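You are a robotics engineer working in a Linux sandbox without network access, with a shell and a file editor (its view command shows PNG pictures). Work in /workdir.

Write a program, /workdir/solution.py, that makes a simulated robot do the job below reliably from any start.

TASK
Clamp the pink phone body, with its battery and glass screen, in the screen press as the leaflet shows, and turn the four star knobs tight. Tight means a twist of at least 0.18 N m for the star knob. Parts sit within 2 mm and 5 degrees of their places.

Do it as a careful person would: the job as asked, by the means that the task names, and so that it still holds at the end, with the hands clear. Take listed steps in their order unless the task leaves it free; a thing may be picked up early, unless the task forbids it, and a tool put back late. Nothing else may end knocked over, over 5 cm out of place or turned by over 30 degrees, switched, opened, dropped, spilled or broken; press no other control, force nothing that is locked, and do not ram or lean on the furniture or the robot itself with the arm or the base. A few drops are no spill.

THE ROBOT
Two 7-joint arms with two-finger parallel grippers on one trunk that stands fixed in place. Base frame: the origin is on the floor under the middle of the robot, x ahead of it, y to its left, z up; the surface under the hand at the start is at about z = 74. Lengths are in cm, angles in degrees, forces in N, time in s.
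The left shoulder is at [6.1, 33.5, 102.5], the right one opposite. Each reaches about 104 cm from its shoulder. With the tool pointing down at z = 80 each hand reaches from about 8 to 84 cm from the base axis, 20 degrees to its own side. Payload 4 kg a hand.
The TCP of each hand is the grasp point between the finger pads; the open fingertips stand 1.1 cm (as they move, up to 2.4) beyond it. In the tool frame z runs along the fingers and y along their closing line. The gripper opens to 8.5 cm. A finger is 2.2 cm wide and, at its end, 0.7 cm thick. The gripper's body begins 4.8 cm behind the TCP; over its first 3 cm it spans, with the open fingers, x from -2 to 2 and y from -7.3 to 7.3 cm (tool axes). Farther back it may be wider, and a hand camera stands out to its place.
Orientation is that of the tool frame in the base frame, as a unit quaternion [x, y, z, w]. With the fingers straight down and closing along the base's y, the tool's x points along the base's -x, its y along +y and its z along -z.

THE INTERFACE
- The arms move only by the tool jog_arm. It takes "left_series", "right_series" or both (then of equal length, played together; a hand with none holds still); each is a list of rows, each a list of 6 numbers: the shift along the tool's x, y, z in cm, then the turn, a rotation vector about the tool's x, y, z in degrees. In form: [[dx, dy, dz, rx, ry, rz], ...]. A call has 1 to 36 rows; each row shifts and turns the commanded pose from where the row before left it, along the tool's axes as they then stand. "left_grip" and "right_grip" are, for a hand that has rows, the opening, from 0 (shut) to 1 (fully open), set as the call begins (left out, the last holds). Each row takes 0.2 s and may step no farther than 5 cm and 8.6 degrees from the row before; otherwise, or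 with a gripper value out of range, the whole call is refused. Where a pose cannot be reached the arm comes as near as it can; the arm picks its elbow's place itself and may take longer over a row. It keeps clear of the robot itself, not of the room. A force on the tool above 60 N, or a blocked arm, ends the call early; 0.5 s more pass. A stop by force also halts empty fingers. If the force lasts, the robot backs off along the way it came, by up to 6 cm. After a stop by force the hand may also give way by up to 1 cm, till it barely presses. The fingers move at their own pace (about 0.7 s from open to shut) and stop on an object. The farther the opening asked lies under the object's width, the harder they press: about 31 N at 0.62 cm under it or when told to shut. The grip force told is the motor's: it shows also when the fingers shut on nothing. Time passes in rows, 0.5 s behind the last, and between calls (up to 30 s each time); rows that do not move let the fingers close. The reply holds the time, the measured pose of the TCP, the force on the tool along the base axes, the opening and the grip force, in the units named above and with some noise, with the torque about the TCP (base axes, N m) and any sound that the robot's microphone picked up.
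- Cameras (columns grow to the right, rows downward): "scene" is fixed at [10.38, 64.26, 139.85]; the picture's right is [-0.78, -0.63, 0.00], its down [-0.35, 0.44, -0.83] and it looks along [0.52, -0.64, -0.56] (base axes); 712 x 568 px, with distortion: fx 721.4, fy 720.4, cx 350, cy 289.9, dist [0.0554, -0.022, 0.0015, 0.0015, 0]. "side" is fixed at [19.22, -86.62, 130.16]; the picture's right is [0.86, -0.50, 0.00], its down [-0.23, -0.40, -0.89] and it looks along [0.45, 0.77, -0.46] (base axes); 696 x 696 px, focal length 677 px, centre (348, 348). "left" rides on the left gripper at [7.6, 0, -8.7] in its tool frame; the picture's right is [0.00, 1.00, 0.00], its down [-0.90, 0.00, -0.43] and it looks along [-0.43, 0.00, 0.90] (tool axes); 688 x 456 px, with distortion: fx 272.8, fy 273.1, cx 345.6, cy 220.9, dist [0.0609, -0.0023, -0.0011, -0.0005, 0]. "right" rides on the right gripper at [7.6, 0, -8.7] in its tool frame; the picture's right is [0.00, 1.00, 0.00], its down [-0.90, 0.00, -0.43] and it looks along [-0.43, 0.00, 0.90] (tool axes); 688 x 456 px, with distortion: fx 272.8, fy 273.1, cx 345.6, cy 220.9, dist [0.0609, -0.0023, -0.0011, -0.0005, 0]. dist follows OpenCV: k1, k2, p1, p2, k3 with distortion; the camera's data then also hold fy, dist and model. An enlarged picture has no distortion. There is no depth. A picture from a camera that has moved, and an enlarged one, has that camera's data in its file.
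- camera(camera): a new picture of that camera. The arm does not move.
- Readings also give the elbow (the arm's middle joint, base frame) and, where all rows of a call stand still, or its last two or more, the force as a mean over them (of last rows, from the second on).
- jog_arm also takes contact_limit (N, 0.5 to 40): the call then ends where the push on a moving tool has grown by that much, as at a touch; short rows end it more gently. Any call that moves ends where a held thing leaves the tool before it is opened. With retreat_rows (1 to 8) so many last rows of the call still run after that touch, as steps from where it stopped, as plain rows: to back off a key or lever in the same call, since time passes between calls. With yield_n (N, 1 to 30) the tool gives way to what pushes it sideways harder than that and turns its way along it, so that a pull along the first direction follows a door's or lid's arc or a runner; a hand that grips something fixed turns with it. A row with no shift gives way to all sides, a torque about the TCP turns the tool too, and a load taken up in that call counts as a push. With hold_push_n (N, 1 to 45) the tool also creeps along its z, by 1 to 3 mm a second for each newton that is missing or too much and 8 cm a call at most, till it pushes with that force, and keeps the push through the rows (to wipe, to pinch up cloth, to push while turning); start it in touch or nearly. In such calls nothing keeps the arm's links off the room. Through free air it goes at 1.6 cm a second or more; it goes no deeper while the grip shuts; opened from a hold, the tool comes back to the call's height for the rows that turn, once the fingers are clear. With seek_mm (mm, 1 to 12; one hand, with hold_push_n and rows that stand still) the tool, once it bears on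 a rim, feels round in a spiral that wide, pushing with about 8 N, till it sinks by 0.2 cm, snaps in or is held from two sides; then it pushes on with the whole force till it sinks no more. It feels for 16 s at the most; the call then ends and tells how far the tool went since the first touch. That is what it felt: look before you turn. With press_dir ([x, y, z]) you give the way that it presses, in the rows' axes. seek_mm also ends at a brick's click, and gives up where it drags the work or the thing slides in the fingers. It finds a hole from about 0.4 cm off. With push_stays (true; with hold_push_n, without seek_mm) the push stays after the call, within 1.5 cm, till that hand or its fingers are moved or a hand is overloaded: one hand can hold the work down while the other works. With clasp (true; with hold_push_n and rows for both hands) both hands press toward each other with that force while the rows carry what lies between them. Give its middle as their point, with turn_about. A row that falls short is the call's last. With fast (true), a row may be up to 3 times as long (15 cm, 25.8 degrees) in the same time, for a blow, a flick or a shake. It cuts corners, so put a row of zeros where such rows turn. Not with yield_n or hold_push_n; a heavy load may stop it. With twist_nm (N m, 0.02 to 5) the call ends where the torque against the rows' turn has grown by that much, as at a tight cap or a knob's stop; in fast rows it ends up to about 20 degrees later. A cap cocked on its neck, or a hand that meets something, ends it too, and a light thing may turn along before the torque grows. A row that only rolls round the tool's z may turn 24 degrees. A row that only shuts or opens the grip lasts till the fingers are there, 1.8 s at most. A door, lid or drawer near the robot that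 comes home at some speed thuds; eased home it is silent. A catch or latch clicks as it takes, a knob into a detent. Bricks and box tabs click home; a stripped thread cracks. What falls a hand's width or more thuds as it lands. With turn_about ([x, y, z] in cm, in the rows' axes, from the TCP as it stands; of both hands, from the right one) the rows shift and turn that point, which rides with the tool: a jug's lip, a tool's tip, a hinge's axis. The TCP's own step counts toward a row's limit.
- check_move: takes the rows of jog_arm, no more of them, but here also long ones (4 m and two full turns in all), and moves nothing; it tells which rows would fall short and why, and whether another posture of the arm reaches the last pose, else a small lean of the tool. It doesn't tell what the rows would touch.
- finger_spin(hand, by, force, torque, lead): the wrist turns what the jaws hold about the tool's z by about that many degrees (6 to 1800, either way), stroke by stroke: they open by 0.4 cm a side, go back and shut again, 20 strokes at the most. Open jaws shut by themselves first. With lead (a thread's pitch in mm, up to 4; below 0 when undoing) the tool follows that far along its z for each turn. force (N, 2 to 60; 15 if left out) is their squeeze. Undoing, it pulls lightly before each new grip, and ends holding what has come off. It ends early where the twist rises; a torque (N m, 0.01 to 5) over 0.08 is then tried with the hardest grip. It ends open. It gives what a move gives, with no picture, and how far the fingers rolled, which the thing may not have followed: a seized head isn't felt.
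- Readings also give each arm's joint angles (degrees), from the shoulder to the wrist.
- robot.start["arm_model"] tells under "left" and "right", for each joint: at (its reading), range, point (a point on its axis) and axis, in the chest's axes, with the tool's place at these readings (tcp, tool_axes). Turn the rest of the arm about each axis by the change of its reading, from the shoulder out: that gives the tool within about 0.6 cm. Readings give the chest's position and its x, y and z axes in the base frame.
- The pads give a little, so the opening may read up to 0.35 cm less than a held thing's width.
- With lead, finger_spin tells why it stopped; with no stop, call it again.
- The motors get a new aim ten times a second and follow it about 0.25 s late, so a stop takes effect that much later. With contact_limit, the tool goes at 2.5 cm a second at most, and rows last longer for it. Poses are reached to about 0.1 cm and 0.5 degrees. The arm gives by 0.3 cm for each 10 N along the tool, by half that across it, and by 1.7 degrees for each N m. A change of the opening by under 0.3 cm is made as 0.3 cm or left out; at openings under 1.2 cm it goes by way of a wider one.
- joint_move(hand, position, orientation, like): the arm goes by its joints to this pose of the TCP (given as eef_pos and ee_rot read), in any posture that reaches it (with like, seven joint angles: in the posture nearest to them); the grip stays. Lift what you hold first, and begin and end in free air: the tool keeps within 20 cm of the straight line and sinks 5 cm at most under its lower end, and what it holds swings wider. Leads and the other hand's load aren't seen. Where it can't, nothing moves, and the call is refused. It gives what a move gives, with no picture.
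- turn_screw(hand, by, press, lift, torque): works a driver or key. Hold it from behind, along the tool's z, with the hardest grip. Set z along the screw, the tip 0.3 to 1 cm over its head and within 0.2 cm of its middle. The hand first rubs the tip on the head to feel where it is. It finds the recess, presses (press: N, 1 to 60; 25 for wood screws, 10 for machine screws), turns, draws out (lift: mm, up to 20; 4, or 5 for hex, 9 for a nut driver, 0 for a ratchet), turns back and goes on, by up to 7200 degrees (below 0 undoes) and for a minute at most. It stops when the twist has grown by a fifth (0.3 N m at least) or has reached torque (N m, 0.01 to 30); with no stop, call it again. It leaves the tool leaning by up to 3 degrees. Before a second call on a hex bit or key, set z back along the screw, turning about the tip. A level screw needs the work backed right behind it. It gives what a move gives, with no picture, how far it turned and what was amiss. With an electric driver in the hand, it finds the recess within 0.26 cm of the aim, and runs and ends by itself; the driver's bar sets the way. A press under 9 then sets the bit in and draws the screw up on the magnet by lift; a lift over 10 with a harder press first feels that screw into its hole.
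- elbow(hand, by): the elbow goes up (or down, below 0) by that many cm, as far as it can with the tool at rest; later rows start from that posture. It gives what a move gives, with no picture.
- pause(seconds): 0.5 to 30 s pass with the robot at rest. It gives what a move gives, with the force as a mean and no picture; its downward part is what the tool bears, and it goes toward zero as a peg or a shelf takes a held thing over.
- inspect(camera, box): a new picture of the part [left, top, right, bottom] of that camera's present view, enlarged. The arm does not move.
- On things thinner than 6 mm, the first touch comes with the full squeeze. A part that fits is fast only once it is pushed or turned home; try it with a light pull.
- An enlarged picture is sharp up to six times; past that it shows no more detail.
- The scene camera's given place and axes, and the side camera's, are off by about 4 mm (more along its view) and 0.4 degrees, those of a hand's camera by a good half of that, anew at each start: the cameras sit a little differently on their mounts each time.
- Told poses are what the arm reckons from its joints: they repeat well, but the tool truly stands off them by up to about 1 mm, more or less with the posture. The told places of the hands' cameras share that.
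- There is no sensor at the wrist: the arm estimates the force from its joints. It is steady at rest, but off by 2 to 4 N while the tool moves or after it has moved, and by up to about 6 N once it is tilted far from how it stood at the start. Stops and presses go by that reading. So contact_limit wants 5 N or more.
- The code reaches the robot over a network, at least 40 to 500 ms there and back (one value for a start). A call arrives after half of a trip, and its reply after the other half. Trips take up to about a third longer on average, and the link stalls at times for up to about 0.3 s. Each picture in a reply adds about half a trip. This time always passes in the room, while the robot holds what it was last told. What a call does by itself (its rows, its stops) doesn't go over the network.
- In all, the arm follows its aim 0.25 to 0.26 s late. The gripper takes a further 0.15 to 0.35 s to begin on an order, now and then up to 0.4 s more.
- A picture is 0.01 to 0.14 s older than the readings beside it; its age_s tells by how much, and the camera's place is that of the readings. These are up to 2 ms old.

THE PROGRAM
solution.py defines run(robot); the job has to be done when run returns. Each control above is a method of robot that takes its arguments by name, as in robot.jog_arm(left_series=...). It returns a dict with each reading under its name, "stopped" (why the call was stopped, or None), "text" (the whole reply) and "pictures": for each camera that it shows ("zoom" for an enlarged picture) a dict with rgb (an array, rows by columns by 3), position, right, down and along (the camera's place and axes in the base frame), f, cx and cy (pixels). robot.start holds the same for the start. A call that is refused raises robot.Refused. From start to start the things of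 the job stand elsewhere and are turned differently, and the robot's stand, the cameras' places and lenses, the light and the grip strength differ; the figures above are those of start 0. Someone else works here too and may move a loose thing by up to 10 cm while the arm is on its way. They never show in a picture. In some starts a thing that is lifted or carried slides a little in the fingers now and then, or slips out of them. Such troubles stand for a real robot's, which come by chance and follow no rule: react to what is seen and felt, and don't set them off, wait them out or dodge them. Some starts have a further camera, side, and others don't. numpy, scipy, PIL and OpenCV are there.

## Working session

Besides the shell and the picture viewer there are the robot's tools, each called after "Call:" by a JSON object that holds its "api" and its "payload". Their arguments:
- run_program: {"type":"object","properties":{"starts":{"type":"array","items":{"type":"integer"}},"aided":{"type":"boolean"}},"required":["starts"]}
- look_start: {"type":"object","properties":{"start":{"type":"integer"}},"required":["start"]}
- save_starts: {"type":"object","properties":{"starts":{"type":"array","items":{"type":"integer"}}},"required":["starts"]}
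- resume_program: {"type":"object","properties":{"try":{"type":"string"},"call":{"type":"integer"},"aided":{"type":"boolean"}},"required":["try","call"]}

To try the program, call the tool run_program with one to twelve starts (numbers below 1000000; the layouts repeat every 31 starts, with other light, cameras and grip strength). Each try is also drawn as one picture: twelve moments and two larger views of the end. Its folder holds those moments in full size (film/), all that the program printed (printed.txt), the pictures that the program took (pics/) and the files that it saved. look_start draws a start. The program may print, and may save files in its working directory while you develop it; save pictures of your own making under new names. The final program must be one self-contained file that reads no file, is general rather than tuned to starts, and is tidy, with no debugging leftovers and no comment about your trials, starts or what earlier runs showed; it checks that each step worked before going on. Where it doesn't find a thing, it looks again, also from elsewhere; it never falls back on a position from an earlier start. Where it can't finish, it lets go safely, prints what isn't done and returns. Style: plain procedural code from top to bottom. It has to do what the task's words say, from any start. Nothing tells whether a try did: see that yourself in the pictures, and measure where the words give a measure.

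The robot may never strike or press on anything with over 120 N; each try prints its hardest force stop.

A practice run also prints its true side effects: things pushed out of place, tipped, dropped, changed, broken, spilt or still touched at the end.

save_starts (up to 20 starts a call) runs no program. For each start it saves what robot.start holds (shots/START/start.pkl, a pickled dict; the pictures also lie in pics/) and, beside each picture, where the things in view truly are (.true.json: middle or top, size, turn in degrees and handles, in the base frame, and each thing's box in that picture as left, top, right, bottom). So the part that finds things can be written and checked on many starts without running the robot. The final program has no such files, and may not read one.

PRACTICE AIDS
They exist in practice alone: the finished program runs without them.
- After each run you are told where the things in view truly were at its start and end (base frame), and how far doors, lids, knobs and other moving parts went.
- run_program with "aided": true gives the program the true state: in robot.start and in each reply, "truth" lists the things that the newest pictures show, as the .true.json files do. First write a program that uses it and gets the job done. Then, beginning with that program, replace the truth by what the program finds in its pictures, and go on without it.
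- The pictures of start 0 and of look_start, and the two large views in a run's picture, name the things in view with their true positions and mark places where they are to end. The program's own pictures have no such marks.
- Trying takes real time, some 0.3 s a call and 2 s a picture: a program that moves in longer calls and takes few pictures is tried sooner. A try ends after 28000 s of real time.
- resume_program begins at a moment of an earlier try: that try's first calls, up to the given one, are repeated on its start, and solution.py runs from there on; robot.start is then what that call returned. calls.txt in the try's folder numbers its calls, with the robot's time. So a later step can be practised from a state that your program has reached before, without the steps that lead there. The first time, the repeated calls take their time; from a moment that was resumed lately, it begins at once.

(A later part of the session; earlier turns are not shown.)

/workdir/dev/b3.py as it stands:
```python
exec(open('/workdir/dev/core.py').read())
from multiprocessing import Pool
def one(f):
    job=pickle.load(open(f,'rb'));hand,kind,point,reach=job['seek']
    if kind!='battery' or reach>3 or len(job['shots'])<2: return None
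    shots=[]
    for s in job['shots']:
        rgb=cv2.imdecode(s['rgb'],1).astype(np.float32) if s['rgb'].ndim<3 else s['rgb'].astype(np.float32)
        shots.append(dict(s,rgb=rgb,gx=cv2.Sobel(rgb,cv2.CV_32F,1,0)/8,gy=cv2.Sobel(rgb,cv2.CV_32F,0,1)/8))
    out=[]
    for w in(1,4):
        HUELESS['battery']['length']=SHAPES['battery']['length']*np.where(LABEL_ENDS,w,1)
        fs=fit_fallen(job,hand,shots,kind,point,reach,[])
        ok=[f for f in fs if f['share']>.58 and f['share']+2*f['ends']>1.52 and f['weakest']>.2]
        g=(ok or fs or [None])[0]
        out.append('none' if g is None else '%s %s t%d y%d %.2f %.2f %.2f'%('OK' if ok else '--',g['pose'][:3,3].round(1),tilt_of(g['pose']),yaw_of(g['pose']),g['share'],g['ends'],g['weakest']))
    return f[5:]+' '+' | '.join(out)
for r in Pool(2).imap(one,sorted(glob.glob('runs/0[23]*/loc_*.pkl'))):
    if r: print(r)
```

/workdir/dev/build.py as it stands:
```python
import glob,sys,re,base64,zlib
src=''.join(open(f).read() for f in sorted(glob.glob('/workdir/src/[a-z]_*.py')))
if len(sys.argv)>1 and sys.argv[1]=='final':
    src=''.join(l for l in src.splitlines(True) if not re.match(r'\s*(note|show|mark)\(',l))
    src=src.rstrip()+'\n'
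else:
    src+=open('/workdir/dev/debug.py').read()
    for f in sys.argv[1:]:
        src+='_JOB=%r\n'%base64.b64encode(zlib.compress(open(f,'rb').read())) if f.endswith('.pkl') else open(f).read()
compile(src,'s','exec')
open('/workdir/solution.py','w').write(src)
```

```bash
cd /workdir && pkill -f b3.py; ls runs/0[23]*/loc_*.pkl | wc -l; sed -i "s/'runs\/0\[23\]\*\/loc_\*.pkl'/sys.argv[1]/; s/print(r)/print(r,flush=True)/" dev/b3.py; export OMP_NUM_THREADS=1 OPENBLAS_NUM_THREADS=1; time timeout 280 python dev/b3.py 'runs/03[3-7]*/loc_*.pkl' > /tmp/o1 2>&1; cat /tmp/o1; pkill -f b3.py;  time timeout 280 python dev/b3.py 'runs/029*/loc_*.pkl' > /tmp/o2 2>&1; cat /tmp/o2; pkill -f b3.py
```

```text
1482
033_start54/loc_0233.pkl OK [43.2 28.3 75. ] t0 y-9 0.86 0.89 0.80 | OK [43.2 28.3 75. ] t0 y-9 0.87 0.90 0.78
034_start69/loc_0299.pkl OK [54.3 28.1 75. ] t0 y29 0.84 0.89 0.72 | OK [54.3 28.1 75. ] t0 y29 0.86 0.91 0.72
034_start71/loc_0308.pkl OK [52.7 31.9 74.7] t1 y17 0.78 0.83 0.65 | OK [52.7 31.9 74.7] t0 y16 0.77 0.81 0.65
034_start71/loc_0330.pkl OK [52.7 31.9 74.7] t1 y17 0.78 0.82 0.68 | OK [52.7 31.9 74.7] t1 y17 0.76 0.80 0.65
034_start71/loc_0353.pkl OK [52.6 32.2 74.7] t1 y18 0.80 0.84 0.70 | OK [52.6 32.2 74.7] t0 y18 0.80 0.84 0.68
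034_start71/loc_0375.pkl OK [52.6 32.2 74.7] t1 y18 0.79 0.85 0.65 | OK [52.6 32.2 74.7] t0 y18 0.79 0.85 0.62
034_start71/loc_0415.pkl OK [44.7 23.9 73.7] t3 y60 0.74 0.76 0.68 | OK [44.7 23.8 73.7] t2 y59 0.75 0.77 0.68
034_start71/loc_0437.pkl none | none
035_start85/loc_0214.pkl OK [42.5 28.1 74.9] t0 y1 0.87 0.87 0.86 | OK [42.5 28.1 74.9] t0 y1 0.89 0.89 0.86
037_start110/loc_0215.pkl OK [57.6 -2.6 74.7] t22 y-90 0.87 0.86 0.75 | OK [57.6 -2.6 74.7] t22 y-89 0.87 0.87 0.76
037_start110/loc_0238.pkl OK [57.1 -2.8 73.9] t1 y-89 0.74 0.85 0.47 | OK [57.1 -2.8 74. ] t0 y-89 0.79 0.88 0.53
037_start110/loc_0259.pkl OK [55.8 -9.8 73.9] t1 y-96 0.81 0.85 0.71 | OK [55.8 -9.8 74. ] t0 y-96 0.87 0.86 0.81
037_start110/loc_0280.pkl OK [ 52.8 -16.3  74. ] t0 y-111 0.85 0.87 0.79 | OK [ 52.8 -16.3  74. ] t0 y-111 0.88 0.89 0.83
029_start31/loc_0289.pkl OK [58.6  1.3 76.3] t3 y-80 0.79 0.79 0.50 | OK [58.6  1.3 76.2] t0 y-80 0.74 0.86 0.39
029_start31/loc_0328.pkl OK [44.8 -6.  74. ] t1 y-79 0.79 0.77 0.77 | OK [44.8 -6.  74. ] t1 y-79 0.79 0.79 0.79
029_start32/loc_0343.pkl OK [57.   7.3 74.7] t22 y-19 0.82 0.82 0.68 | OK [57.   7.3 74.7] t22 y-19 0.83 0.84 0.67
029_start32/loc_0372.pkl OK [45.5 -6.9 74.6] t8 y-21 0.86 0.87 0.84 | OK [45.5 -6.9 74.6] t8 y-21 0.88 0.89 0.84
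029_start32/loc_0404.pkl OK [45.5 -6.9 74.6] t8 y-20 0.87 0.88 0.85 | OK [45.5 -6.9 74.6] t8 y-20 0.89 0.90 0.84
029_start32/loc_0436.pkl OK [45.5 -6.9 74.6] t8 y-21 0.83 0.84 0.77 | OK [45.5 -6.9 74.6] t8 y-21 0.84 0.85 0.77
029_start32/loc_0468.pkl OK [45.5 -6.9 74.6] t8 y-20 0.86 0.86 0.82 | OK [45.5 -6.9 74.6] t8 y-20 0.87 0.88 0.82
029_start32/loc_0500.pkl OK [45.5 -6.9 74.6] t8 y-20 0.86 0.86 0.83 | OK [45.5 -6.9 74.6] t9 y-20 0.87 0.88 0.83
029_start32/loc_0524.pkl OK [45.7 -6.5 74.6] t8 y-22 0.85 0.87 0.79 | OK [45.7 -6.5 74.6] t8 y-22 0.86 0.89 0.76
029_start32/loc_0549.pkl OK [45.4 -6.9 74.5] t8 y-20 0.83 0.87 0.74 | OK [45.4 -6.9 74.5] t8 y-20 0.85 0.89 0.75
029_start32/loc_0579.pkl OK [45.6 -6.8 74.5] t7 y-21 0.84 0.84 0.82 | OK [45.6 -6.8 74.5] t8 y-21 0.86 0.88 0.81
029_start32/loc_0609.pkl OK [45.5 -6.9 74.6] t8 y-21 0.84 0.86 0.77 | OK [45.5 -6.9 74.5] t8 y-21 0.86 0.88 0.81
029_start35/loc_0465.pkl OK [57.5 12.5 74.7] t23 y-96 0.82 0.81 0.81 | OK [57.5 12.5 74.7] t22 y-96 0.84 0.84 0.82
029_start35/loc_0489.pkl OK [55.9 12.7 74. ] t0 y-92 0.85 0.81 0.78 | OK [55.9 12.7 74. ] t0 y-92 0.86 0.83 0.79
029_start35/loc_0513.pkl OK [54.9 12.7 74. ] t2 y-92 0.80 0.79 0.79 | OK [54.9 12.7 74. ] t0 y-92 0.83 0.83 0.81
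029_start35/loc_0537.pkl OK [55.9 12.8 74.1] t0 y-93 0.83 0.82 0.82 | OK [55.9 12.8 74. ] t0 y-93 0.87 0.86 0.86
029_start35/loc_0557.pkl OK [52.8  9.1 74.1] t0 y-71 0.83 0.81 0.81 | OK [52.8  9.1 74. ] t0 y-71 0.83 0.83 0.82
029_start38/loc_0357.pkl OK [60.1 14.8 77.1] t21 y-79 0.79 0.88 0.57 | OK [60.1 14.8 77.1] t21 y-79 0.83 0.90 0.60
029_start39/loc_0359.pkl -- [60.5 -3.8 76. ] t0 y90 0.44 0.26 0.10 | none
029_start39/loc_0376.pkl OK [54.7  5.5 75.1] t16 y-65 0.78 0.87 0.56 | OK [54.7  5.5 75.1] t16 y-65 0.79 0.87 0.55
029_start39/loc_0398.pkl -- [60.4 -3.7 76.7] t161 y89 0.51 0.40 0.27 | -- [60.4 -3.7 76.7] t161 y89 0.51 0.40 0.27
029_start39/loc_0417.pkl OK [54.1  5.5 75. ] t18 y-65 0.79 0.87 0.59 | OK [54.1  5.5 75. ] t18 y-65 0.82 0.89 0.59
029_start39/loc_0441.pkl OK [53.9  5.5 75. ] t18 y-64 0.76 0.84 0.58 | OK [53.9  5.5 75. ] t17 y-64 0.79 0.85 0.59
029_start39/loc_0483.pkl OK [52.7 -2.  74.7] t23 y-89 0.90 0.87 0.87 | OK [52.7 -2.  74.7] t23 y-89 0.91 0.88 0.86
029_start39/loc_0503.pkl OK [52.2 -2.  73.9] t0 y-89 0.73 0.82 0.53 | OK [52.2 -2.  73.9] t0 y-89 0.78 0.85 0.54
029_start39/loc_0524.pkl OK [52.3  5.5 74. ] t0 y-89 0.82 0.87 0.69 | OK [52.3  5.5 74. ] t0 y-89 0.85 0.90 0.69
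029_start39/loc_0546.pkl OK [51.2  5.5 74. ] t0 y-87 0.82 0.86 0.73 | OK [51.2  5.5 74. ] t0 y-87 0.85 0.88 0.74
029_start41/loc_0453.pkl OK [66.9 -5.1 76.1] t15 y-68 0.76 0.80 0.66 | OK [66.9 -5.1 76.1] t15 y-68 0.79 0.83 0.63
029_start41/loc_0549.pkl OK [72.5 17.4 75.1] t171 y172 0.69 0.79 0.66 | OK [72.5 17.4 75.1] t171 y172 0.69 0.79 0.66
029_start41/loc_0569.pkl OK [72.5 17.4 75.1] t171 y172 0.65 0.79 0.65 | OK [72.5 17.4 75.1] t171 y172 0.65 0.79 0.65
029_start41/loc_0587.pkl OK [72.5 17.4 75.1] t171 y-7 0.64 0.78 0.64 | OK [72.5 17.4 75.1] t171 y-7 0.64 0.78 0.64
029_start41/loc_0605.pkl OK [72.5 17.3 75.1] t165 y-8 0.64 0.61 0.48 | OK [72.5 17.3 75.1] t165 y-8 0.64 0.61 0.48
029_start41/loc_0671.pkl -- [54.4  4.8 74.8] t168 y109 0.41 0.35 0.22 | -- [54.4  4.8 74.8] t168 y109 0.41 0.35 0.22
029_start41/loc_0684.pkl OK [67.6 -4.8 76.3] t16 y-70 0.76 0.83 0.60 | OK [67.6 -4.8 76.3] t16 y-70 0.80 0.86 0.60
029_start41/loc_0712.pkl OK [45.9 -3.3 74. ] t1 y-63 0.88 0.85 0.85 | OK [45.9 -3.3 74. ] t0 y-63 0.89 0.87 0.86
029_start42/loc_0387.pkl OK [64.5  8.7 77. ] t19 y-69 0.79 0.90 0.55 | OK [64.5  8.7 77. ] t19 y-69 0.81 0.91 0.52
029_start46/loc_0370.pkl OK [52. 18. 74.] t0 y-90 0.89 0.87 0.81 | OK [52. 18. 74.] t0 y-90 0.90 0.90 0.88
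029_start46/loc_0390.pkl OK [48.2 13.  74.1] t1 y-55 0.84 0.84 0.82 | OK [48.2 13.  74. ] t0 y-55 0.84 0.86 0.77
029_start46/loc_0413.pkl OK [48.2 13.1 74. ] t1 y-55 0.88 0.86 0.81 | OK [48.2 13.  74. ] t0 y-55 0.89 0.87 0.79
029_start49/loc_0357.pkl OK [52.6  4.9 75.2] t6 y-1 0.77 0.81 0.61 | OK [52.6  4.9 75.2] t6 y-1 0.80 0.83 0.62
029_start52/loc_0343.pkl OK [56.6 17.4 74. ] t0 y-44 0.89 0.87 0.86 | OK [56.6 17.4 74. ] t0 y-43 0.90 0.89 0.88
029_start74/loc_0437.pkl OK [51.5  7.5 74.8] t12 y-21 0.83 0.82 0.74 | OK [51.5  7.5 74.8] t12 y-21 0.83 0.83 0.76
029_start79/loc_0313.pkl OK [50.5  2.3 75. ] t0 y17 0.78 0.82 0.69 | OK [50.5  2.3 75. ] t0 y17 0.80 0.84 0.68
real	1m12.162s
user	2m6.624s
sys	0m5.844s

real	3m34.983s
user	6m39.298s
sys	0m15.349s
```

```bash
cd /workdir && python dev/build.py && df -h /workdir | tail -1
```

```text
/dev/vda        252G   16G   66G  19% /
```

Call:
{"api": "run_program", "payload": {"starts": [118,126,127,128,129,130,131,132,133,134,135,136]}}

```text
start 118: the program ran to its end; ended at 1363 s after 916 calls; force stops 0; side effects: none; picture: runs/041_start118/film.png
truly, at the start (base frame, cm): corner guide middle [73.6, -7.1, 75.2], turned -67.0 degrees; corner guide middle [75.6, -33.7, 75.2], turned 140.0 degrees; corner guide middle [72.8, -13.0, 75.2], turned -75.0 degrees; corner guide middle [49.6, -31.9, 75.2], turned 41.0 degrees; pink phone body middle [42.9, 19.0, 75.3], turned -28.0 degrees; slim battery middle [38.7, 11.1, 75.2], turned -28.0 degrees; glass screen middle [67.2, 22.1, 75.1], turned -18.0 degrees; foam pad middle [64.3, 13.6, 75.3], turned -18.0 degrees; pressure plate middle [66.8, -25.2, 74.5], turned -89.0 degrees; cross bar middle [89.3, -36.3, 74.5], turned 29.0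 degrees; cross bar middle [56.6, -32.4, 74.5], turned 160.0 degrees; star knob middle [67.7, -44.2, 75.0], turned 34.0 degrees; star knob middle [46.1, -40.2, 75.0], turned 43.0 degrees; star knob middle [55.9, -20.4, 75.0], turned -90.0 degrees; star knob middle [41.1, -15.1, 75.0], turned 17.0 degrees; parts rest middle [40.8, 15.1, 74.5], turned -118.0 degrees
truly, at the end (base frame, cm): corner guide middle [63.2, 1.0, 76.6], turned 0.0 degrees; corner guide middle [57.8, -11.0, 76.6], turned -180.0 degrees; corner guide middle [63.2, -11.0, 76.6], turned -90.0 degrees; corner guide middle [57.9, 1.0, 76.6], turned 90.0 degrees; pink phone body middle [60.5, -5.0, 75.9], turned -90.0 degrees; slim battery middle [60.5, -3.9, 76.1], turned -90.0 degrees; glass screen middle [60.5, -5.0, 76.4], turned -90.0 degrees; foam pad middle [60.5, -4.9, 76.9], turned -90.0 degrees; pressure plate middle [60.6, -4.9, 77.7], turned -90.0 degrees; cross bar middle [60.5, -1.4, 78.7], turned -90.0 degrees; cross bar middle [60.5, -8.6, 78.7], turned 90.0 degrees; star knob middle [65.3, -1.4, 80.2], turned -90.0 degrees; star knob middle [65.3, -8.6, 80.2], turned -96.0 degrees; star knob middle [55.7, -8.6, 80.2], turned 147.0 degrees; star knob middle [55.7, -1.4, 80.2], turned -96.0 degrees; purple cell middle [52.4, -51.5, 77.6], turned -90.0 degrees
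Done: the phone is clamped and the four star knobs are tight.
[125 159s] MISSED guide; [126 161s] AGAIN guide; [739 1191s] ROUND [38. 37. 37. 44.] [0.1  0.19 0.12 0.1 ]; [827 1276s] ROUND [24. 24. 25. 26.] [0.42 0.37 0.42 0.47]; [915 1359s] ROUND [5. 7. 6. 2.] [0.34 0.34 0.35 0.36]; [916 1363s] END cpu 73 real 2224

start 126: the program ran to its end; ended at 1590 s after 904 calls; force stops 0; side effects: none; picture: runs/041_start126/film.png
truly, at the start (base frame, cm): corner guide middle [45.1, 15.2, 75.2], turned -165.0 degrees; corner guide middle [53.7, 16.9, 75.2], turned -45.0 degrees; corner guide middle [75.6, 18.4, 75.2], turned 59.0 degrees; corner guide middle [51.0, -9.8, 75.2], turned -170.0 degrees; pink phone body middle [51.1, 37.1, 75.3], turned 36.0 degrees; slim battery middle [56.4, 29.8, 75.2], turned 36.0 degrees; glass screen middle [69.1, 35.1, 75.1], turned -1.0 degrees; foam pad middle [69.0, 26.1, 75.3], turned -1.0 degrees; pressure plate middle [57.6, -23.0, 74.5], turned 52.0 degrees; cross bar middle [61.9, -6.2, 74.5], turned -92.0 degrees; cross bar middle [94.3, -19.0, 74.5], turned 49.0 degrees; star knob middle [44.9, -4.0, 75.0], turned -175.0 degrees; star knob middle [77.4, -1.0, 75.0], turned 52.0 degrees; star knob middle [67.6, -20.6, 75.0], turned -123.0 degrees; star knob middle [83.6, -32.4, 75.0], turned -151.0 degrees; parts rest middle [53.8, 33.5, 74.5], turned -54.0 degrees
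truly, at the end (base frame, cm): corner guide middle [68.2, 4.0, 76.6], turned -90.0 degrees; corner guide middle [68.2, 16.0, 76.6], turned 0.0 degrees; corner guide middle [62.9, 16.0, 76.6], turned 90.0 degrees; corner guide middle [62.8, 4.0, 76.6], turned 180.0 degrees; pink phone body middle [65.6, 9.9, 75.9], turned -90.0 degrees; slim battery middle [65.6, 11.1, 76.1], turned -90.0 degrees; glass screen middle [65.6, 9.9, 76.4], turned -90.0 degrees; foam pad middle [65.6, 9.9, 76.9], turned -90.0 degrees; pressure plate middle [65.6, 10.0, 77.7], turned 90.0 degrees; cross bar middle [65.5, 13.6, 78.7], turned 90.0 degrees; cross bar middle [65.5, 6.3, 78.7], turned 90.0 degrees; star knob middle [60.7, 6.4, 80.2], turned 42.0 degrees; star knob middle [70.3, 6.4, 80.2], turned -76.0 degrees; star knob middle [70.3, 13.6, 80.2], turned 110.0 degrees; star knob middle [60.7, 13.6, 80.2], turned 107.0 degrees; purple cell middle [57.4, -44.5, 77.6], turned -90.0 degrees
Done: the phone is clamped and the four star knobs are tight.
[8 18s] POSTURE left [-18.1, 13.4, 0.8, 103.0, -0.3, 63.5, 111.0]; [269 404s] SLIPPED foam [65.62  9.88 81.48]; [310 469s] MISSED bar; [311 470s] AGAIN bar; [360 566s] MISSED bar; [361 568s] AGAIN bar; [815 1491s] ROUND [42. 40. 40. 38.] [0.17 0.24 0.19 0.19]; [903 1586s] ROUND [19. 23. 24. 24.] [0.41 0.45 0.39 0.46]; [904 1590s] END cpu 86 real 2402

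start 127: the program ran to its end; ended at 1721 s after 949 calls; force stops 0; side effects: none; picture: runs/041_start127/film.png
truly, at the start (base frame, cm): corner guide middle [53.0, -3.2, 75.2], turned -74.0 degrees; corner guide middle [78.0, -31.5, 75.2], turned -11.0 degrees; corner guide middle [78.8, -9.2, 75.2], turned -153.0 degrees; corner guide middle [66.7, -14.0, 75.2], turned 49.0 degrees; pink phone body middle [59.0, 28.1, 75.3], turned 13.0 degrees; slim battery middle [61.1, 19.4, 75.2], turned 13.0 degrees; glass screen middle [75.0, 24.8, 75.1], turned 0.0 degrees; foam pad middle [75.0, 15.8, 75.3], turned 0.0 degrees; pressure plate middle [45.3, -32.4, 74.5], turned 166.0 degrees; cross bar middle [53.7, -18.9, 74.5], turned 14.0 degrees; cross bar middle [71.4, -25.1, 74.5], turned -88.0 degrees; star knob middle [70.5, -33.9, 75.0], turned 72.0 degrees; star knob middle [57.4, -31.9, 75.0], turned -146.0 degrees; star knob middle [74.6, -18.5, 75.0], turned 12.0 degrees; star knob middle [87.6, -26.8, 75.0], turned 139.0 degrees; purple cell middle [57.4, -46.5, 77.6], turned -90.0 degrees
truly, at the end (base frame, cm): corner guide middle [68.0, -5.9, 76.6], turned -91.0 degrees; corner guide middle [62.7, -5.9, 76.6], turned 180.0 degrees; corner guide middle [68.1, 6.0, 76.6], turned 0.0 degrees; corner guide middle [62.8, 6.0, 76.6], turned 90.0 degrees; pink phone body middle [65.4, 0.1, 75.9], turned -91.0 degrees; slim battery middle [65.4, 1.2, 76.1], turned -91.0 degrees; glass screen middle [65.4, 0.0, 76.4], turned -90.0 degrees; foam pad middle [65.4, 0.0, 76.9], turned -90.0 degrees; pressure plate middle [65.4, 0.1, 77.7], turned -90.0 degrees; cross bar middle [65.4, 3.6, 78.7], turned 90.0 degrees; cross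 bar middle [65.4, -3.6, 78.7], turned -91.0 degrees; star knob middle [70.2, -3.6, 80.2], turned -29.0 degrees; star knob middle [60.6, -3.5, 80.2], turned 82.0 degrees; star knob middle [60.6, 3.7, 80.2], turned -79.0 degrees; star knob middle [70.2, 3.6, 80.2], turned -18.0 degrees; yellow lead middle [45.8, 49.0, 74.2]
Done: the phone is clamped and the four star knobs are tight.
[127 201s] SLIPPED guide [ 66.35 -11.92  80.68]; [129 204s] UNSEATED guide; [312 489s] SLIPPED foam [65.5  -0.02 82.51]; [316 493s] UNSEATED foam; [340 549s] ASIDE foam [49.47  1.97 73.98] 0 0.0; [357 576s] SLIPPED foam [62.42  0.3  84.96]; [359 579s] UNSEATED foam; [381 620s] ASIDE foam [49.47  1.97 73.98] 0 0.0; [858 1603s] ROUND [44. 44. 42. 41.] [0.19 0.22 0.15 0.16]; [948 1716s] ROUND [17. 20. 20. 20.] [0.43 0.45 0.41 0.38]; [949 1721s] END cpu 99 real 2534

start 128: the program ran to its end; ended at 1554 s after 1022 calls; force stops 0; side effects: none; picture: runs/041_start128/film.png
truly, at the start (base frame, cm): corner guide middle [47.8, 8.3, 75.2], turned 40.0 degrees; corner guide middle [91.8, -26.4, 75.2], turned -134.0 degrees; corner guide middle [52.1, -12.6, 75.2], turned -29.0 degrees; corner guide middle [61.9, -10.5, 75.2], turned 67.0 degrees; pink phone body middle [51.6, 33.0, 75.3], turned 13.0 degrees; slim battery middle [53.6, 24.2, 75.2], turned 13.0 degrees; glass screen middle [68.1, 37.6, 75.1], turned 11.0 degrees; foam pad middle [69.9, 28.8, 75.3], turned 11.0 degrees; pressure plate middle [52.6, -19.9, 74.5], turned 172.0 degrees; cross bar middle [47.0, -1.5, 74.5], turned 118.0 degrees; cross bar middle [78.3, 10.9, 74.5], turned -25.0 degrees; star knob middle [78.3, 0.9, 75.0], turned 94.0 degrees; star knob middle [73.1, -13.1, 75.0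], turned 23.0 degrees; star knob middle [70.1, -22.8, 75.0], turned 114.0 degrees; star knob middle [79.9, -5.8, 75.0], turned -131.0 degrees; parts rest middle [52.6, 28.6, 74.5], turned -77.0 degrees
truly, at the end (base frame, cm): corner guide middle [68.2, -1.0, 76.6], turned -90.0 degrees; corner guide middle [62.8, -1.0, 76.6], turned 180.0 degrees; corner guide middle [68.2, 11.0, 76.6], turned 0.0 degrees; corner guide middle [62.8, 10.9, 76.6], turned 90.0 degrees; pink phone body middle [65.6, 4.9, 75.9], turned -90.0 degrees; slim battery middle [65.6, 6.1, 76.1], turned -90.0 degrees; glass screen middle [65.4, 4.9, 76.4], turned -90.0 degrees; foam pad middle [65.4, 4.9, 76.9], turned -90.0 degrees; pressure plate middle [65.4, 5.0, 77.7], turned -90.0 degrees; cross bar middle [65.5, 1.3, 78.7], turned 90.0 degrees; cross bar middle [65.5, 8.6, 78.7], turned -90.0 degrees; star knob middle [70.3, 8.6, 80.2], turned -82.0 degrees; star knob middle [60.7, 8.6, 80.2], turned -84.0 degrees; star knob middle [60.7, 1.4, 80.2], turned -30.0 degrees; star knob middle [70.3, 1.4, 80.2], turned 5.0 degrees; purple cell middle [57.4, -45.5, 77.6], turned -90.0 degrees
Done: the phone is clamped and the four star knobs are tight.
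[220 298s] SLIPPED battery [55.38 21.44 83.29]; [222 301s] UNSEATED battery; [516 727s] AGAIN knob; [821 1355s] ROUND [44. 44. 44. 44.] [0.18 0.15 0.08 0.21]; [913 1446s] ROUND [16. 19. 44. 18.] [0.48 0.44 0.28 0.45]; [1021 1550s] ROUND [ 9.  7. 21.  7.] [0.52 0.4  0.49 0.47]; [1022 1554s] END cpu 91 real 2583

start 129: the program ran to its end; ended at 1574 s after 963 calls; force stops 0; side effects: none; picture: runs/041_start129/film.png
truly, at the start (base frame, cm): corner guide middle [41.6, -25.4, 75.2], turned -6.0 degrees; corner guide middle [40.9, 5.9, 75.2], turned 179.0 degrees; corner guide middle [73.5, -18.4, 75.2], turned 69.0 degrees; corner guide middle [49.5, 1.6, 75.2], turned -164.0 degrees; pink phone body middle [42.4, 30.2, 75.3], turned 14.0 degrees; slim battery middle [44.6, 21.5, 75.2], turned 14.0 degrees; glass screen middle [69.5, 40.0, 75.1], turned -2.0 degrees; foam pad middle [69.2, 31.0, 75.3], turned -2.0 degrees; pressure plate middle [64.0, -23.5, 74.5], turned -67.0 degrees; cross bar middle [72.7, 18.7, 74.5], turned -15.0 degrees; cross bar middle [82.8, -19.0, 74.5], turned 155.0 degrees; star knob middle [58.6, -10.0, 75.0], turned 122.0 degrees; star knob middle [43.1, -14.8, 75.0], turned -162.0 degrees; star knob middle [72.9, -2.4, 75.0], turned -99.0 degrees; star knob middle [46.1, -24.4, 75.0], turned -98.0 degrees; parts rest middle [43.5, 25.9, 74.5], turned -76.0 degrees
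truly, at the end (base frame, cm): corner guide middle [63.1, 4.0, 76.6], turned 0.0 degrees; corner guide middle [57.7, 16.0, 76.6], turned 91.0 degrees; corner guide middle [63.0, 16.0, 76.6], turned 1.0 degrees; corner guide middle [57.7, 4.0, 76.6], turned -180.0 degrees; pink phone body middle [60.4, 9.9, 75.9], turned -90.0 degrees; slim battery middle [60.4, 11.1, 76.1], turned -90.0 degrees; glass screen middle [60.4, 10.0, 76.4], turned -90.0 degrees; foam pad middle [60.3, 10.1, 76.9], turned -90.0 degrees; pressure plate middle [60.4, 10.0, 77.7], turned 90.0 degrees; cross bar middle [60.4, 13.6, 78.7], turned -89.0 degrees; cross bar middle [60.3, 6.4, 78.7], turned 90.0 degrees; star knob middle [55.6, 6.4, 80.2], turned -29.0 degrees; star knob middle [65.2, 6.4, 80.2], turned 92.0 degrees; star knob middle [55.6, 13.6, 80.2], turned 150.0 degrees; star knob middle [65.2, 13.6, 80.2], turned -21.0 degrees; purple cell middle [52.4, -44.5, 77.6], turned -90.0 degrees
Done: the phone is clamped and the four star knobs are tight.
[100 150s] SLIPPED guide [ 45.34 -18.65  86.37]; [102 154s] UNSEATED guide; [125 202s] ASIDE guide [48.46  3.93 74.2 ] 16 0.0; [334 506s] PRESSING foam; [365 557s] SLIPPED plate [60.53  9.86 81.42]; [463 718s] SLID knob [ 0.5  -0.94 -0.16 -1.87  0.52 14.79]; [463 718s] AWKWARD; [463 718s] ASIDE knob [48.46 11.95 74.01] 0 0.0; [786 1385s] ROUND [43. 38. 41. 44.] [0.13 0.16 0.1  0.17]; [874 1477s] ROUND [17. 24. 21. 25.] [0.46 0.41 0.37 0.51]; [962 1570s] ROUND [11.  8. 10.  2.] [0.42 0.29 0.41 0.34]; [963 1574s] END cpu 90 real 2443

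start 130: the program ran to its end; ended at 1375 s after 1001 calls; force stops 0; side effects: none; picture: runs/041_start130/film.png
truly, at the start (base frame, cm): corner guide middle [49.0, 11.0, 75.2], turned -125.0 degrees; corner guide middle [57.2, -5.5, 75.2], turned 114.0 degrees; corner guide middle [52.2, 1.0, 75.2], turned 57.0 degrees; corner guide middle [46.5, 5.0, 75.2], turned 93.0 degrees; pink phone body middle [48.8, 43.0, 75.3], turned 12.0 degrees; slim battery middle [50.8, 34.2, 75.2], turned 12.0 degrees; glass screen middle [71.2, 41.1, 75.1], turned -4.0 degrees; foam pad middle [70.6, 32.1, 75.3], turned -4.0 degrees; pressure plate middle [52.3, -20.3, 74.5], turned 25.0 degrees; cross bar middle [73.5, 20.9, 74.5], turned 142.0 degrees; cross bar middle [81.7, -15.4, 74.5], turned -156.0 degrees; star knob middle [67.5, -11.4, 75.0], turned -52.0 degrees; star knob middle [65.2, -16.5, 75.0], turned 180.0 degrees; star knob middle [72.1, 8.8, 75.0], turned 175.0 degrees; star knob middle [71.9, -1.7, 75.0], turned -131.0 degrees; purple cell middle [52.4, -31.5, 77.6], turned -90.0 degrees
truly, at the end (base frame, cm): corner guide middle [63.1, 9.0, 76.6], turned -90.0 degrees; corner guide middle [57.8, 9.0, 76.6], turned 180.0 degrees; corner guide middle [57.8, 20.9, 76.6], turned 89.0 degrees; corner guide middle [63.2, 20.9, 76.6], turned 0.0 degrees; pink phone body middle [60.6, 14.9, 75.9], turned -90.0 degrees; slim battery middle [60.6, 16.1, 76.1], turned -90.0 degrees; glass screen middle [60.4, 14.9, 76.4], turned -90.0 degrees; foam pad middle [60.5, 15.0, 76.9], turned -90.0 degrees; pressure plate middle [60.5, 14.9, 77.7], turned -90.0 degrees; cross bar middle [60.5, 18.6, 78.7], turned 90.0 degrees;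 cross bar middle [60.5, 11.4, 78.7], turned 90.0 degrees; star knob middle [65.3, 11.3, 80.2], turned 135.0 degrees; star knob middle [55.7, 11.4, 80.2], turned 32.0 degrees; star knob middle [55.7, 18.6, 80.2], turned 50.0 degrees; star knob middle [65.3, 18.5, 80.2], turned 83.0 degrees; purple cell middle [52.4, -43.5, 77.6], turned -90.0 degrees
Done: the phone is clamped and the four star knobs are tight.
[716 1109s] ROUND [44. 42. 44. 41.] [0.18 0.18 0.13 0.18]; [806 1192s] ROUND [34. 13. 36. 15.] [0.52 0.3  0.54 0.31]; [912 1292s] ROUND [ 4. 21.  4.  3.] [0.47 0.26 0.41 0.27]; [1000 1372s] ROUND [1. 1. 1. 1.] [0.32 0.33 0.33 0.33]; [1001 1375s] END cpu 62 real 2315

start 131: the program ran to its end; ended at 1456 s after 915 calls; force stops 0; side effects: none; picture: runs/041_start131/film.png
truly, at the start (base frame, cm): corner guide middle [49.4, 6.7, 75.2], turned 17.0 degrees; corner guide middle [79.7, -23.4, 75.2], turned -118.0 degrees; corner guide middle [41.0, -2.6, 75.2], turned 8.0 degrees; corner guide middle [36.4, -10.3, 75.2], turned -135.0 degrees; pink phone body middle [49.8, 36.0, 75.3], turned 29.0 degrees; slim battery middle [54.3, 28.1, 75.2], turned 29.0 degrees; glass screen middle [69.3, 35.7, 75.1], turned 3.0 degrees; foam pad middle [69.9, 26.7, 75.3], turned 3.0 degrees; pressure plate middle [58.9, -7.5, 74.5], turned 162.0 degrees; cross bar middle [69.5, -15.6, 74.5], turned 85.0 degrees; cross bar middle [72.8, 4.5, 74.5], turned -2.0 degrees; star knob middle [43.4, 8.6, 75.0], turned 154.0 degrees; star knob middle [73.2, -9.2, 75.0], turned -84.0 degrees; star knob middle [61.9, -24.0, 75.0], turned -78.0 degrees; star knob middle [53.0, -19.1, 75.0], turned -125.0 degrees; parts rest middle [52.0, 32.0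, 74.5], turned -61.0 degrees
truly, at the end (base frame, cm): corner guide middle [63.2, 16.0, 76.6], turned 0.0 degrees; corner guide middle [63.2, 4.0, 76.6], turned -90.0 degrees; corner guide middle [57.9, 16.0, 76.6], turned 90.0 degrees; corner guide middle [57.9, 4.0, 76.6], turned 180.0 degrees; pink phone body middle [60.6, 9.9, 75.9], turned -90.0 degrees; slim battery middle [60.7, 11.1, 76.1], turned -90.0 degrees; glass screen middle [60.6, 10.0, 76.4], turned -90.0 degrees; foam pad middle [60.5, 10.0, 76.9], turned -90.0 degrees; pressure plate middle [60.6, 9.9, 77.7], turned 90.0 degrees; cross bar middle [60.6, 6.4, 78.7], turned 90.0 degrees; cross bar middle [60.5, 13.6, 78.7], turned 90.0 degrees; star knob middle [55.7, 13.6, 80.2], turned -11.0 degrees; star knob middle [65.3, 13.6, 80.2], turned 158.0 degrees; star knob middle [55.7, 6.4, 80.2], turned 165.0 degrees; star knob middle [65.3, 6.4, 80.2], turned 101.0 degrees; purple cell middle [52.4, -44.5, 77.6], turned -90.0 degrees
Done: the phone is clamped and the four star knobs are tight.
[73 111s] MISSED guide; [74 113s] AGAIN guide; [730 1263s] ROUND [44. 42. 38. 39.] [0.16 0.15 0.13 0.2 ]; [822 1358s] ROUND [21. 15. 23. 18.] [0.27 0.38 0.32 0.35]; [914 1453s] ROUND [1. 4. 3. 4.] [0.27 0.36 0.34 0.39]; [915 1456s] END cpu 71 real 2370

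start 132: the program ran to its end; ended at 1426 s after 832 calls; force stops 0; side effects: none; picture: runs/041_start132/film.png
truly, at the start (base frame, cm): corner guide middle [48.6, -2.2, 75.2], turned 162.0 degrees; corner guide middle [53.2, -40.6, 75.2], turned -118.0 degrees; corner guide middle [81.0, -36.5, 75.2], turned -17.0 degrees; corner guide middle [73.3, -44.7, 75.2], turned 115.0 degrees; pink phone body middle [49.0, 25.2, 75.3], turned 8.0 degrees; slim battery middle [50.2, 16.3, 75.2], turned 8.0 degrees; glass screen middle [68.5, 25.8, 75.1], turned -25.0 degrees; foam pad middle [64.7, 17.6, 75.3], turned -25.0 degrees; pressure plate middle [54.5, -29.4, 74.5], turned 124.0 degrees; cross bar middle [70.5, 0.2, 74.5], turned 2.0 degrees; cross bar middle [68.8, -23.7, 74.5], turned -103.0 degrees; star knob middle [74.3, -13.4, 75.0], turned 20.0 degrees; star knob middle [38.5, -18.8, 75.0], turned 5.0 degrees; star knob middle [44.3, -9.3, 75.0], turned -135.0 degrees; star knob middle [65.2, -29.7, 75.0], turned -132.0 degrees; parts rest middle [49.6, 20.8, 74.5], turned -82.0 degrees
truly, at the end (base frame, cm): corner guide middle [57.8, -10.9, 76.6], turned 180.0 degrees; corner guide middle [63.2, -10.9, 76.6], turned -90.0 degrees; corner guide middle [57.8, 1.1, 76.6], turned 90.0 degrees; corner guide middle [63.2, 1.0, 76.6], turned 0.0 degrees; pink phone body middle [60.4, -5.0, 75.9], turned -90.0 degrees; slim battery middle [60.5, -3.8, 76.1], turned -90.0 degrees; glass screen middle [60.4, -4.9, 76.4], turned -90.0 degrees; foam pad middle [60.5, -5.0, 76.9], turned -90.0 degrees; pressure plate middle [60.5, -4.9, 77.7], turned -90.0 degrees; cross bar middle [60.4, -1.4, 78.7], turned 90.0 degrees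; cross bar middle [60.5, -8.5, 78.7], turned -91.0 degrees; star knob middle [65.3, -8.5, 80.2], turned -152.0 degrees; star knob middle [55.7, -1.3, 80.2], turned -100.0 degrees; star knob middle [65.3, -1.3, 80.2], turned 95.0 degrees; star knob middle [55.7, -8.5, 80.2], turned 93.0 degrees; purple cell middle [52.4, -51.5, 77.6], turned -90.0 degrees
Done: the phone is clamped and the four star knobs are tight.
[68 103s] AGAIN guide; [320 485s] RETRY plate [0. 0.]; [739 1319s] ROUND [44. 43. 39. 44.] [0.2  0.21 0.25 0.15]; [831 1422s] ROUND [20. 19. 24. 29.] [0.42 0.42 0.42 0.57]; [832 1426s] END cpu 72 real 2263

start 133: the program ran to its end; ended at 1386 s after 840 calls; force stops 0; side effects: none; picture: runs/041_start133/film.png
truly, at the start (base frame, cm): corner guide middle [48.1, 19.2, 75.2], turned -133.0 degrees; corner guide middle [56.9, -4.0, 75.2], turned 83.0 degrees; corner guide middle [44.4, -5.2, 75.2], turned -137.0 degrees; corner guide middle [72.8, 5.1, 75.2], turned 152.0 degrees; pink phone body middle [49.8, 40.6, 75.3], turned 17.0 degrees; slim battery middle [52.4, 31.9, 75.2], turned 17.0 degrees; glass screen middle [69.9, 37.5, 75.1], turned -21.0 degrees; foam pad middle [66.7, 29.1, 75.3], turned -21.0 degrees; pressure plate middle [54.0, -16.0, 74.5], turned 18.0 degrees; cross bar middle [42.0, 4.8, 74.5], turned 45.0 degrees; cross bar middle [66.8, -8.2, 74.5], turned 86.0 degrees; star knob middle [57.5, -25.7, 75.0], turned 117.0 degrees; star knob middle [66.2, -29.6, 75.0], turned 170.0 degrees; star knob middle [67.7, -21.5, 75.0], turned -105.0 degrees; star knob middle [75.4, -21.1, 75.0], turned -89.0 degrees; purple cell middle [52.4, -36.5, 77.6], turned -90.0 degrees
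truly, at the end (base frame, cm): corner guide middle [57.8, 4.0, 76.6], turned -179.0 degrees; corner guide middle [57.8, 15.9, 76.6], turned 90.0 degrees; corner guide middle [63.2, 4.0, 76.6], turned -90.0 degrees; corner guide middle [63.2, 16.0, 76.6], turned 0.0 degrees; pink phone body middle [60.6, 10.0, 75.9], turned -90.0 degrees; slim battery middle [60.6, 11.1, 76.1], turned -90.0 degrees; glass screen middle [60.5, 10.0, 76.4], turned -90.0 degrees; foam pad middle [60.5, 9.9, 76.9], turned -90.0 degrees; pressure plate middle [60.5, 10.0, 77.7], turned 90.0 degrees; cross bar middle [60.5, 13.6, 78.7], turned 90.0 degrees; cross bar middle [60.5, 6.4, 78.7], turned 90.0 degrees; star knob middle [65.3, 6.4, 80.2], turned -19.0 degrees; star knob middle [65.3, 13.6, 80.2], turned -11.0 degrees; star knob middle [55.7, 13.6, 80.2], turned 167.0 degrees; star knob middle [55.7, 6.4, 80.2], turned 161.0 degrees; purple cell middle [52.4, -44.5, 77.6], turned -90.0 degrees
Done: the phone is clamped and the four star knobs are tight.
[110 165s] RETRY guide [0. 0.]; [120 174s] RETRY guide [0. 0.]; [747 1283s] ROUND [43. 43. 44. 41.] [0.21 0.18 0.18 0.08]; [839 1382s] ROUND [17. 23. 19. 23.] [0.43 0.5  0.43 0.37]; [840 1385s] END cpu 59 real 2160

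start 134: the program ran to its end; ended at 1979 s after 1133 calls; force stops 0; side effects: none; picture: runs/041_start134/film.png
truly, at the start (base frame, cm): corner guide middle [82.4, 10.4, 75.2], turned -92.0 degrees; corner guide middle [82.7, -7.4, 75.2], turned -152.0 degrees; corner guide middle [83.8, -39.2, 75.2], turned 110.0 degrees; corner guide middle [49.7, -32.3, 75.2], turned -164.0 degrees; pink phone body middle [51.7, 13.8, 75.3], turned 20.0 degrees; slim battery middle [54.8, 5.3, 75.2], turned 20.0 degrees; glass screen middle [72.8, 21.8, 75.1], turned -8.0 degrees; foam pad middle [71.5, 12.9, 75.3], turned -8.0 degrees; pressure plate middle [56.5, -13.4, 74.5], turned 111.0 degrees; cross bar middle [76.4, -19.5, 74.5], turned 89.0 degrees; cross bar middle [63.7, -30.5, 74.5], turned -84.0 degrees; star knob middle [66.8, -35.5, 75.0], turned -116.0 degrees; star knob middle [49.0, -26.3, 75.0], turned -116.0 degrees; star knob middle [75.1, -31.0, 75.0], turned 105.0 degrees; star knob middle [74.6, -38.4, 75.0], turned 99.0 degrees; parts rest middle [53.3, 9.5, 74.5], turned -70.0 degrees
truly, at the end (base frame, cm): corner guide middle [67.8, 1.0, 76.6], turned 90.0 degrees; corner guide middle [73.1, -11.0, 76.6], turned -90.0 degrees; corner guide middle [73.1, 1.0, 76.6], turned 0.0 degrees; corner guide middle [67.7, -11.0, 76.6], turned 180.0 degrees; pink phone body middle [70.4, -5.1, 75.9], turned -90.0 degrees; slim battery middle [70.4, -3.8, 76.1], turned -90.0 degrees; glass screen middle [70.4, -5.0, 76.4], turned -90.0 degrees; foam pad middle [70.5, -5.0, 76.9], turned -90.0 degrees; pressure plate middle [70.5, -4.9, 77.7], turned 90.0 degrees; cross bar middle [70.5, -1.4, 78.7], turned 90.0 degrees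; cross bar middle [70.5, -8.7, 78.7], turned -90.0 degrees; star knob middle [75.2, -8.6, 80.2], turned -11.0 degrees; star knob middle [75.2, -1.4, 80.2], turned -58.0 degrees; star knob middle [65.6, -1.4, 80.2], turned -56.0 degrees; star knob middle [65.6, -8.6, 80.2], turned -62.0 degrees; yellow lead middle [50.8, 44.0, 74.2]
Done: the phone is clamped and the four star knobs are tight.
[472 756s] AGAIN knob; [840 1602s] ROUND [45. 45. 45. 45.] [ 0.09  0.1   0.03 -0.02]; [932 1719s] ROUND [45. 45. 45. 44.] [ 0.06  0.03 -0.03  0.08]; [1040 1854s] ROUND [44.  1.  1.  1.] [0.36 0.33 0.29 0.36]; [1132 1974s] ROUND [1. 1. 1. 1.] [0.4  0.39 0.44 0.35]; [1133 1979s] END cpu 74 real 3242

start 135: the program ran to its end; ended at 1563 s after 1051 calls; force stops 0; side effects: none; picture: runs/041_start135/film.png
truly, at the start (base frame, cm): corner guide middle [49.1, 11.0, 75.2], turned -141.0 degrees; corner guide middle [77.2, -4.7, 75.2], turned -116.0 degrees; corner guide middle [76.3, -15.5, 75.2], turned -71.0 degrees; corner guide middle [53.3, -0.1, 75.2], turned 12.0 degrees; pink phone body middle [55.5, 36.0, 75.3], turned 10.0 degrees; slim battery middle [57.0, 27.1, 75.2], turned 10.0 degrees; glass screen middle [71.5, 30.7, 75.1], turned 21.0 degrees; foam pad middle [74.7, 22.3, 75.3], turned 21.0 degrees; pressure plate middle [40.9, -23.5, 74.5], turned 14.0 degrees; cross bar middle [55.0, 9.5, 74.5], turned 176.0 degrees; cross bar middle [62.6, -19.7, 74.5], turned -52.0 degrees; star knob middle [76.8, 6.0, 75.0], turned -109.0 degrees; star knob middle [40.1, 0.7, 75.0], turned -5.0 degrees; star knob middle [45.4, -7.1, 75.0], turned -59.0 degrees; star knob middle [75.6, -20.3, 75.0], turned 79.0 degrees; parts rest middle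 [56.3, 31.5, 74.5], turned -80.0 degrees
truly, at the end (base frame, cm): corner guide middle [62.9, -1.0, 76.6], turned -180.0 degrees; corner guide middle [68.2, 11.0, 76.6], turned 1.0 degrees; corner guide middle [68.2, -1.0, 76.6], turned -89.0 degrees; corner guide middle [62.8, 10.9, 76.6], turned 90.0 degrees; pink phone body middle [65.5, 5.0, 75.9], turned -90.0 degrees; slim battery middle [65.5, 6.1, 76.1], turned -90.0 degrees; glass screen middle [65.5, 4.9, 76.4], turned -90.0 degrees; foam pad middle [65.5, 5.0, 76.9], turned -90.0 degrees; pressure plate middle [65.5, 5.0, 77.7], turned -90.0 degrees; cross bar middle [65.6, 8.6, 78.7], turned -90.0 degrees; cross bar middle [65.5, 1.4, 78.7], turned -90.0 degrees; star knob middle [70.4, 1.4, 80.2], turned 26.0 degrees; star knob middle [70.3, 8.6, 80.2], turned -157.0 degrees; star knob middle [60.8, 1.4, 80.2], turned 154.0 degrees; star knob middle [60.7, 8.6, 80.2], turned -19.0 degrees; purple cell middle [57.4, -45.5, 77.6], turned -90.0 degrees
Done: the phone is clamped and the four star knobs are tight.
[106 140s] RETRY guide [0. 0.]; [116 148s] RETRY guide [0. 0.]; [767 1266s] ROUND [44. 45. 45. 41.] [0.2  0.12 0.07 0.09]; [857 1359s] ROUND [34. 19. 45. 20.] [0.53 0.33 0.05 0.33]; [961 1466s] ROUND [ 2.  1. 30.  2.] [0.52 0.26 0.32 0.32]; [1050 1559s] ROUND [2. 1. 2. 2.] [0.61 0.38 0.34 0.36]; [1051 1563s] END cpu 61 real 2653

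start 136: the program ran to its end; ended at 1350 s after 915 calls; force stops 0; side effects: none; picture: runs/041_start136/film.png
truly, at the start (base frame, cm): corner guide middle [49.4, -9.0, 75.2], turned -25.0 degrees; corner guide middle [73.9, -21.9, 75.2], turned 71.0 degrees; corner guide middle [47.1, 1.6, 75.2], turned -9.0 degrees; corner guide middle [71.9, 8.8, 75.2], turned -1.0 degrees; pink phone body middle [39.5, 20.4, 75.3], turned 35.0 degrees; slim battery middle [44.6, 13.0, 75.2], turned 35.0 degrees; glass screen middle [71.9, 29.2, 75.1], turned -14.0 degrees; foam pad middle [69.8, 20.4, 75.3], turned -14.0 degrees; pressure plate middle [59.6, -28.8, 74.5], turned -173.0 degrees; cross bar middle [84.4, -29.7, 74.5], turned 31.0 degrees; cross bar middle [64.4, -21.3, 74.5], turned -99.0 degrees; star knob middle [74.8, -1.8, 75.0], turned 29.0 degrees; star knob middle [37.2, -19.5, 75.0], turned 22.0 degrees; star knob middle [47.6, -29.7, 75.0], turned 57.0 degrees; star knob middle [70.9, -9.7, 75.0], turned 53.0 degrees; parts rest middle [42.1, 16.7, 74.5], turned -55.0 degrees
truly, at the end (base frame, cm): corner guide middle [63.2, -6.0, 76.6], turned -90.0 degrees; corner guide middle [57.8, 6.0, 76.6], turned 90.0 degrees; corner guide middle [57.8, -6.0, 76.6], turned 180.0 degrees; corner guide middle [63.2, 6.0, 76.6], turned -1.0 degrees; pink phone body middle [60.6, -0.1, 75.9], turned -90.0 degrees; slim battery middle [60.6, 1.1, 76.1], turned -90.0 degrees; glass screen middle [60.4, 0.0, 76.4], turned -90.0 degrees; foam pad middle [60.5, 0.0, 76.9], turned -91.0 degrees; pressure plate middle [60.5, 0.0, 77.7], turned -90.0 degrees; cross bar middle [60.6, 3.6, 78.7], turned -90.0 degrees; cross bar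 middle [60.5, -3.6, 78.7], turned -90.0 degrees; star knob middle [55.7, 3.6, 80.2], turned -94.0 degrees; star knob middle [65.3, -3.6, 80.2], turned -89.0 degrees; star knob middle [55.7, -3.6, 80.2], turned -87.0 degrees; star knob middle [65.3, 3.6, 80.2], turned -87.0 degrees; purple cell middle [52.4, -46.5, 77.6], turned -90.0 degrees
Done: the phone is clamped and the four star knobs are tight.
[730 1172s] ROUND [41. 40. 39. 44.] [0.12 0.12 0.18 0.19]; [822 1259s] ROUND [21. 21. 24. 28.] [0.38 0.43 0.37 0.52]; [914 1346s] ROUND [6. 6. 3. 2.] [0.33 0.31 0.43 0.45]; [915 1350s] END cpu 64 real 2238
```

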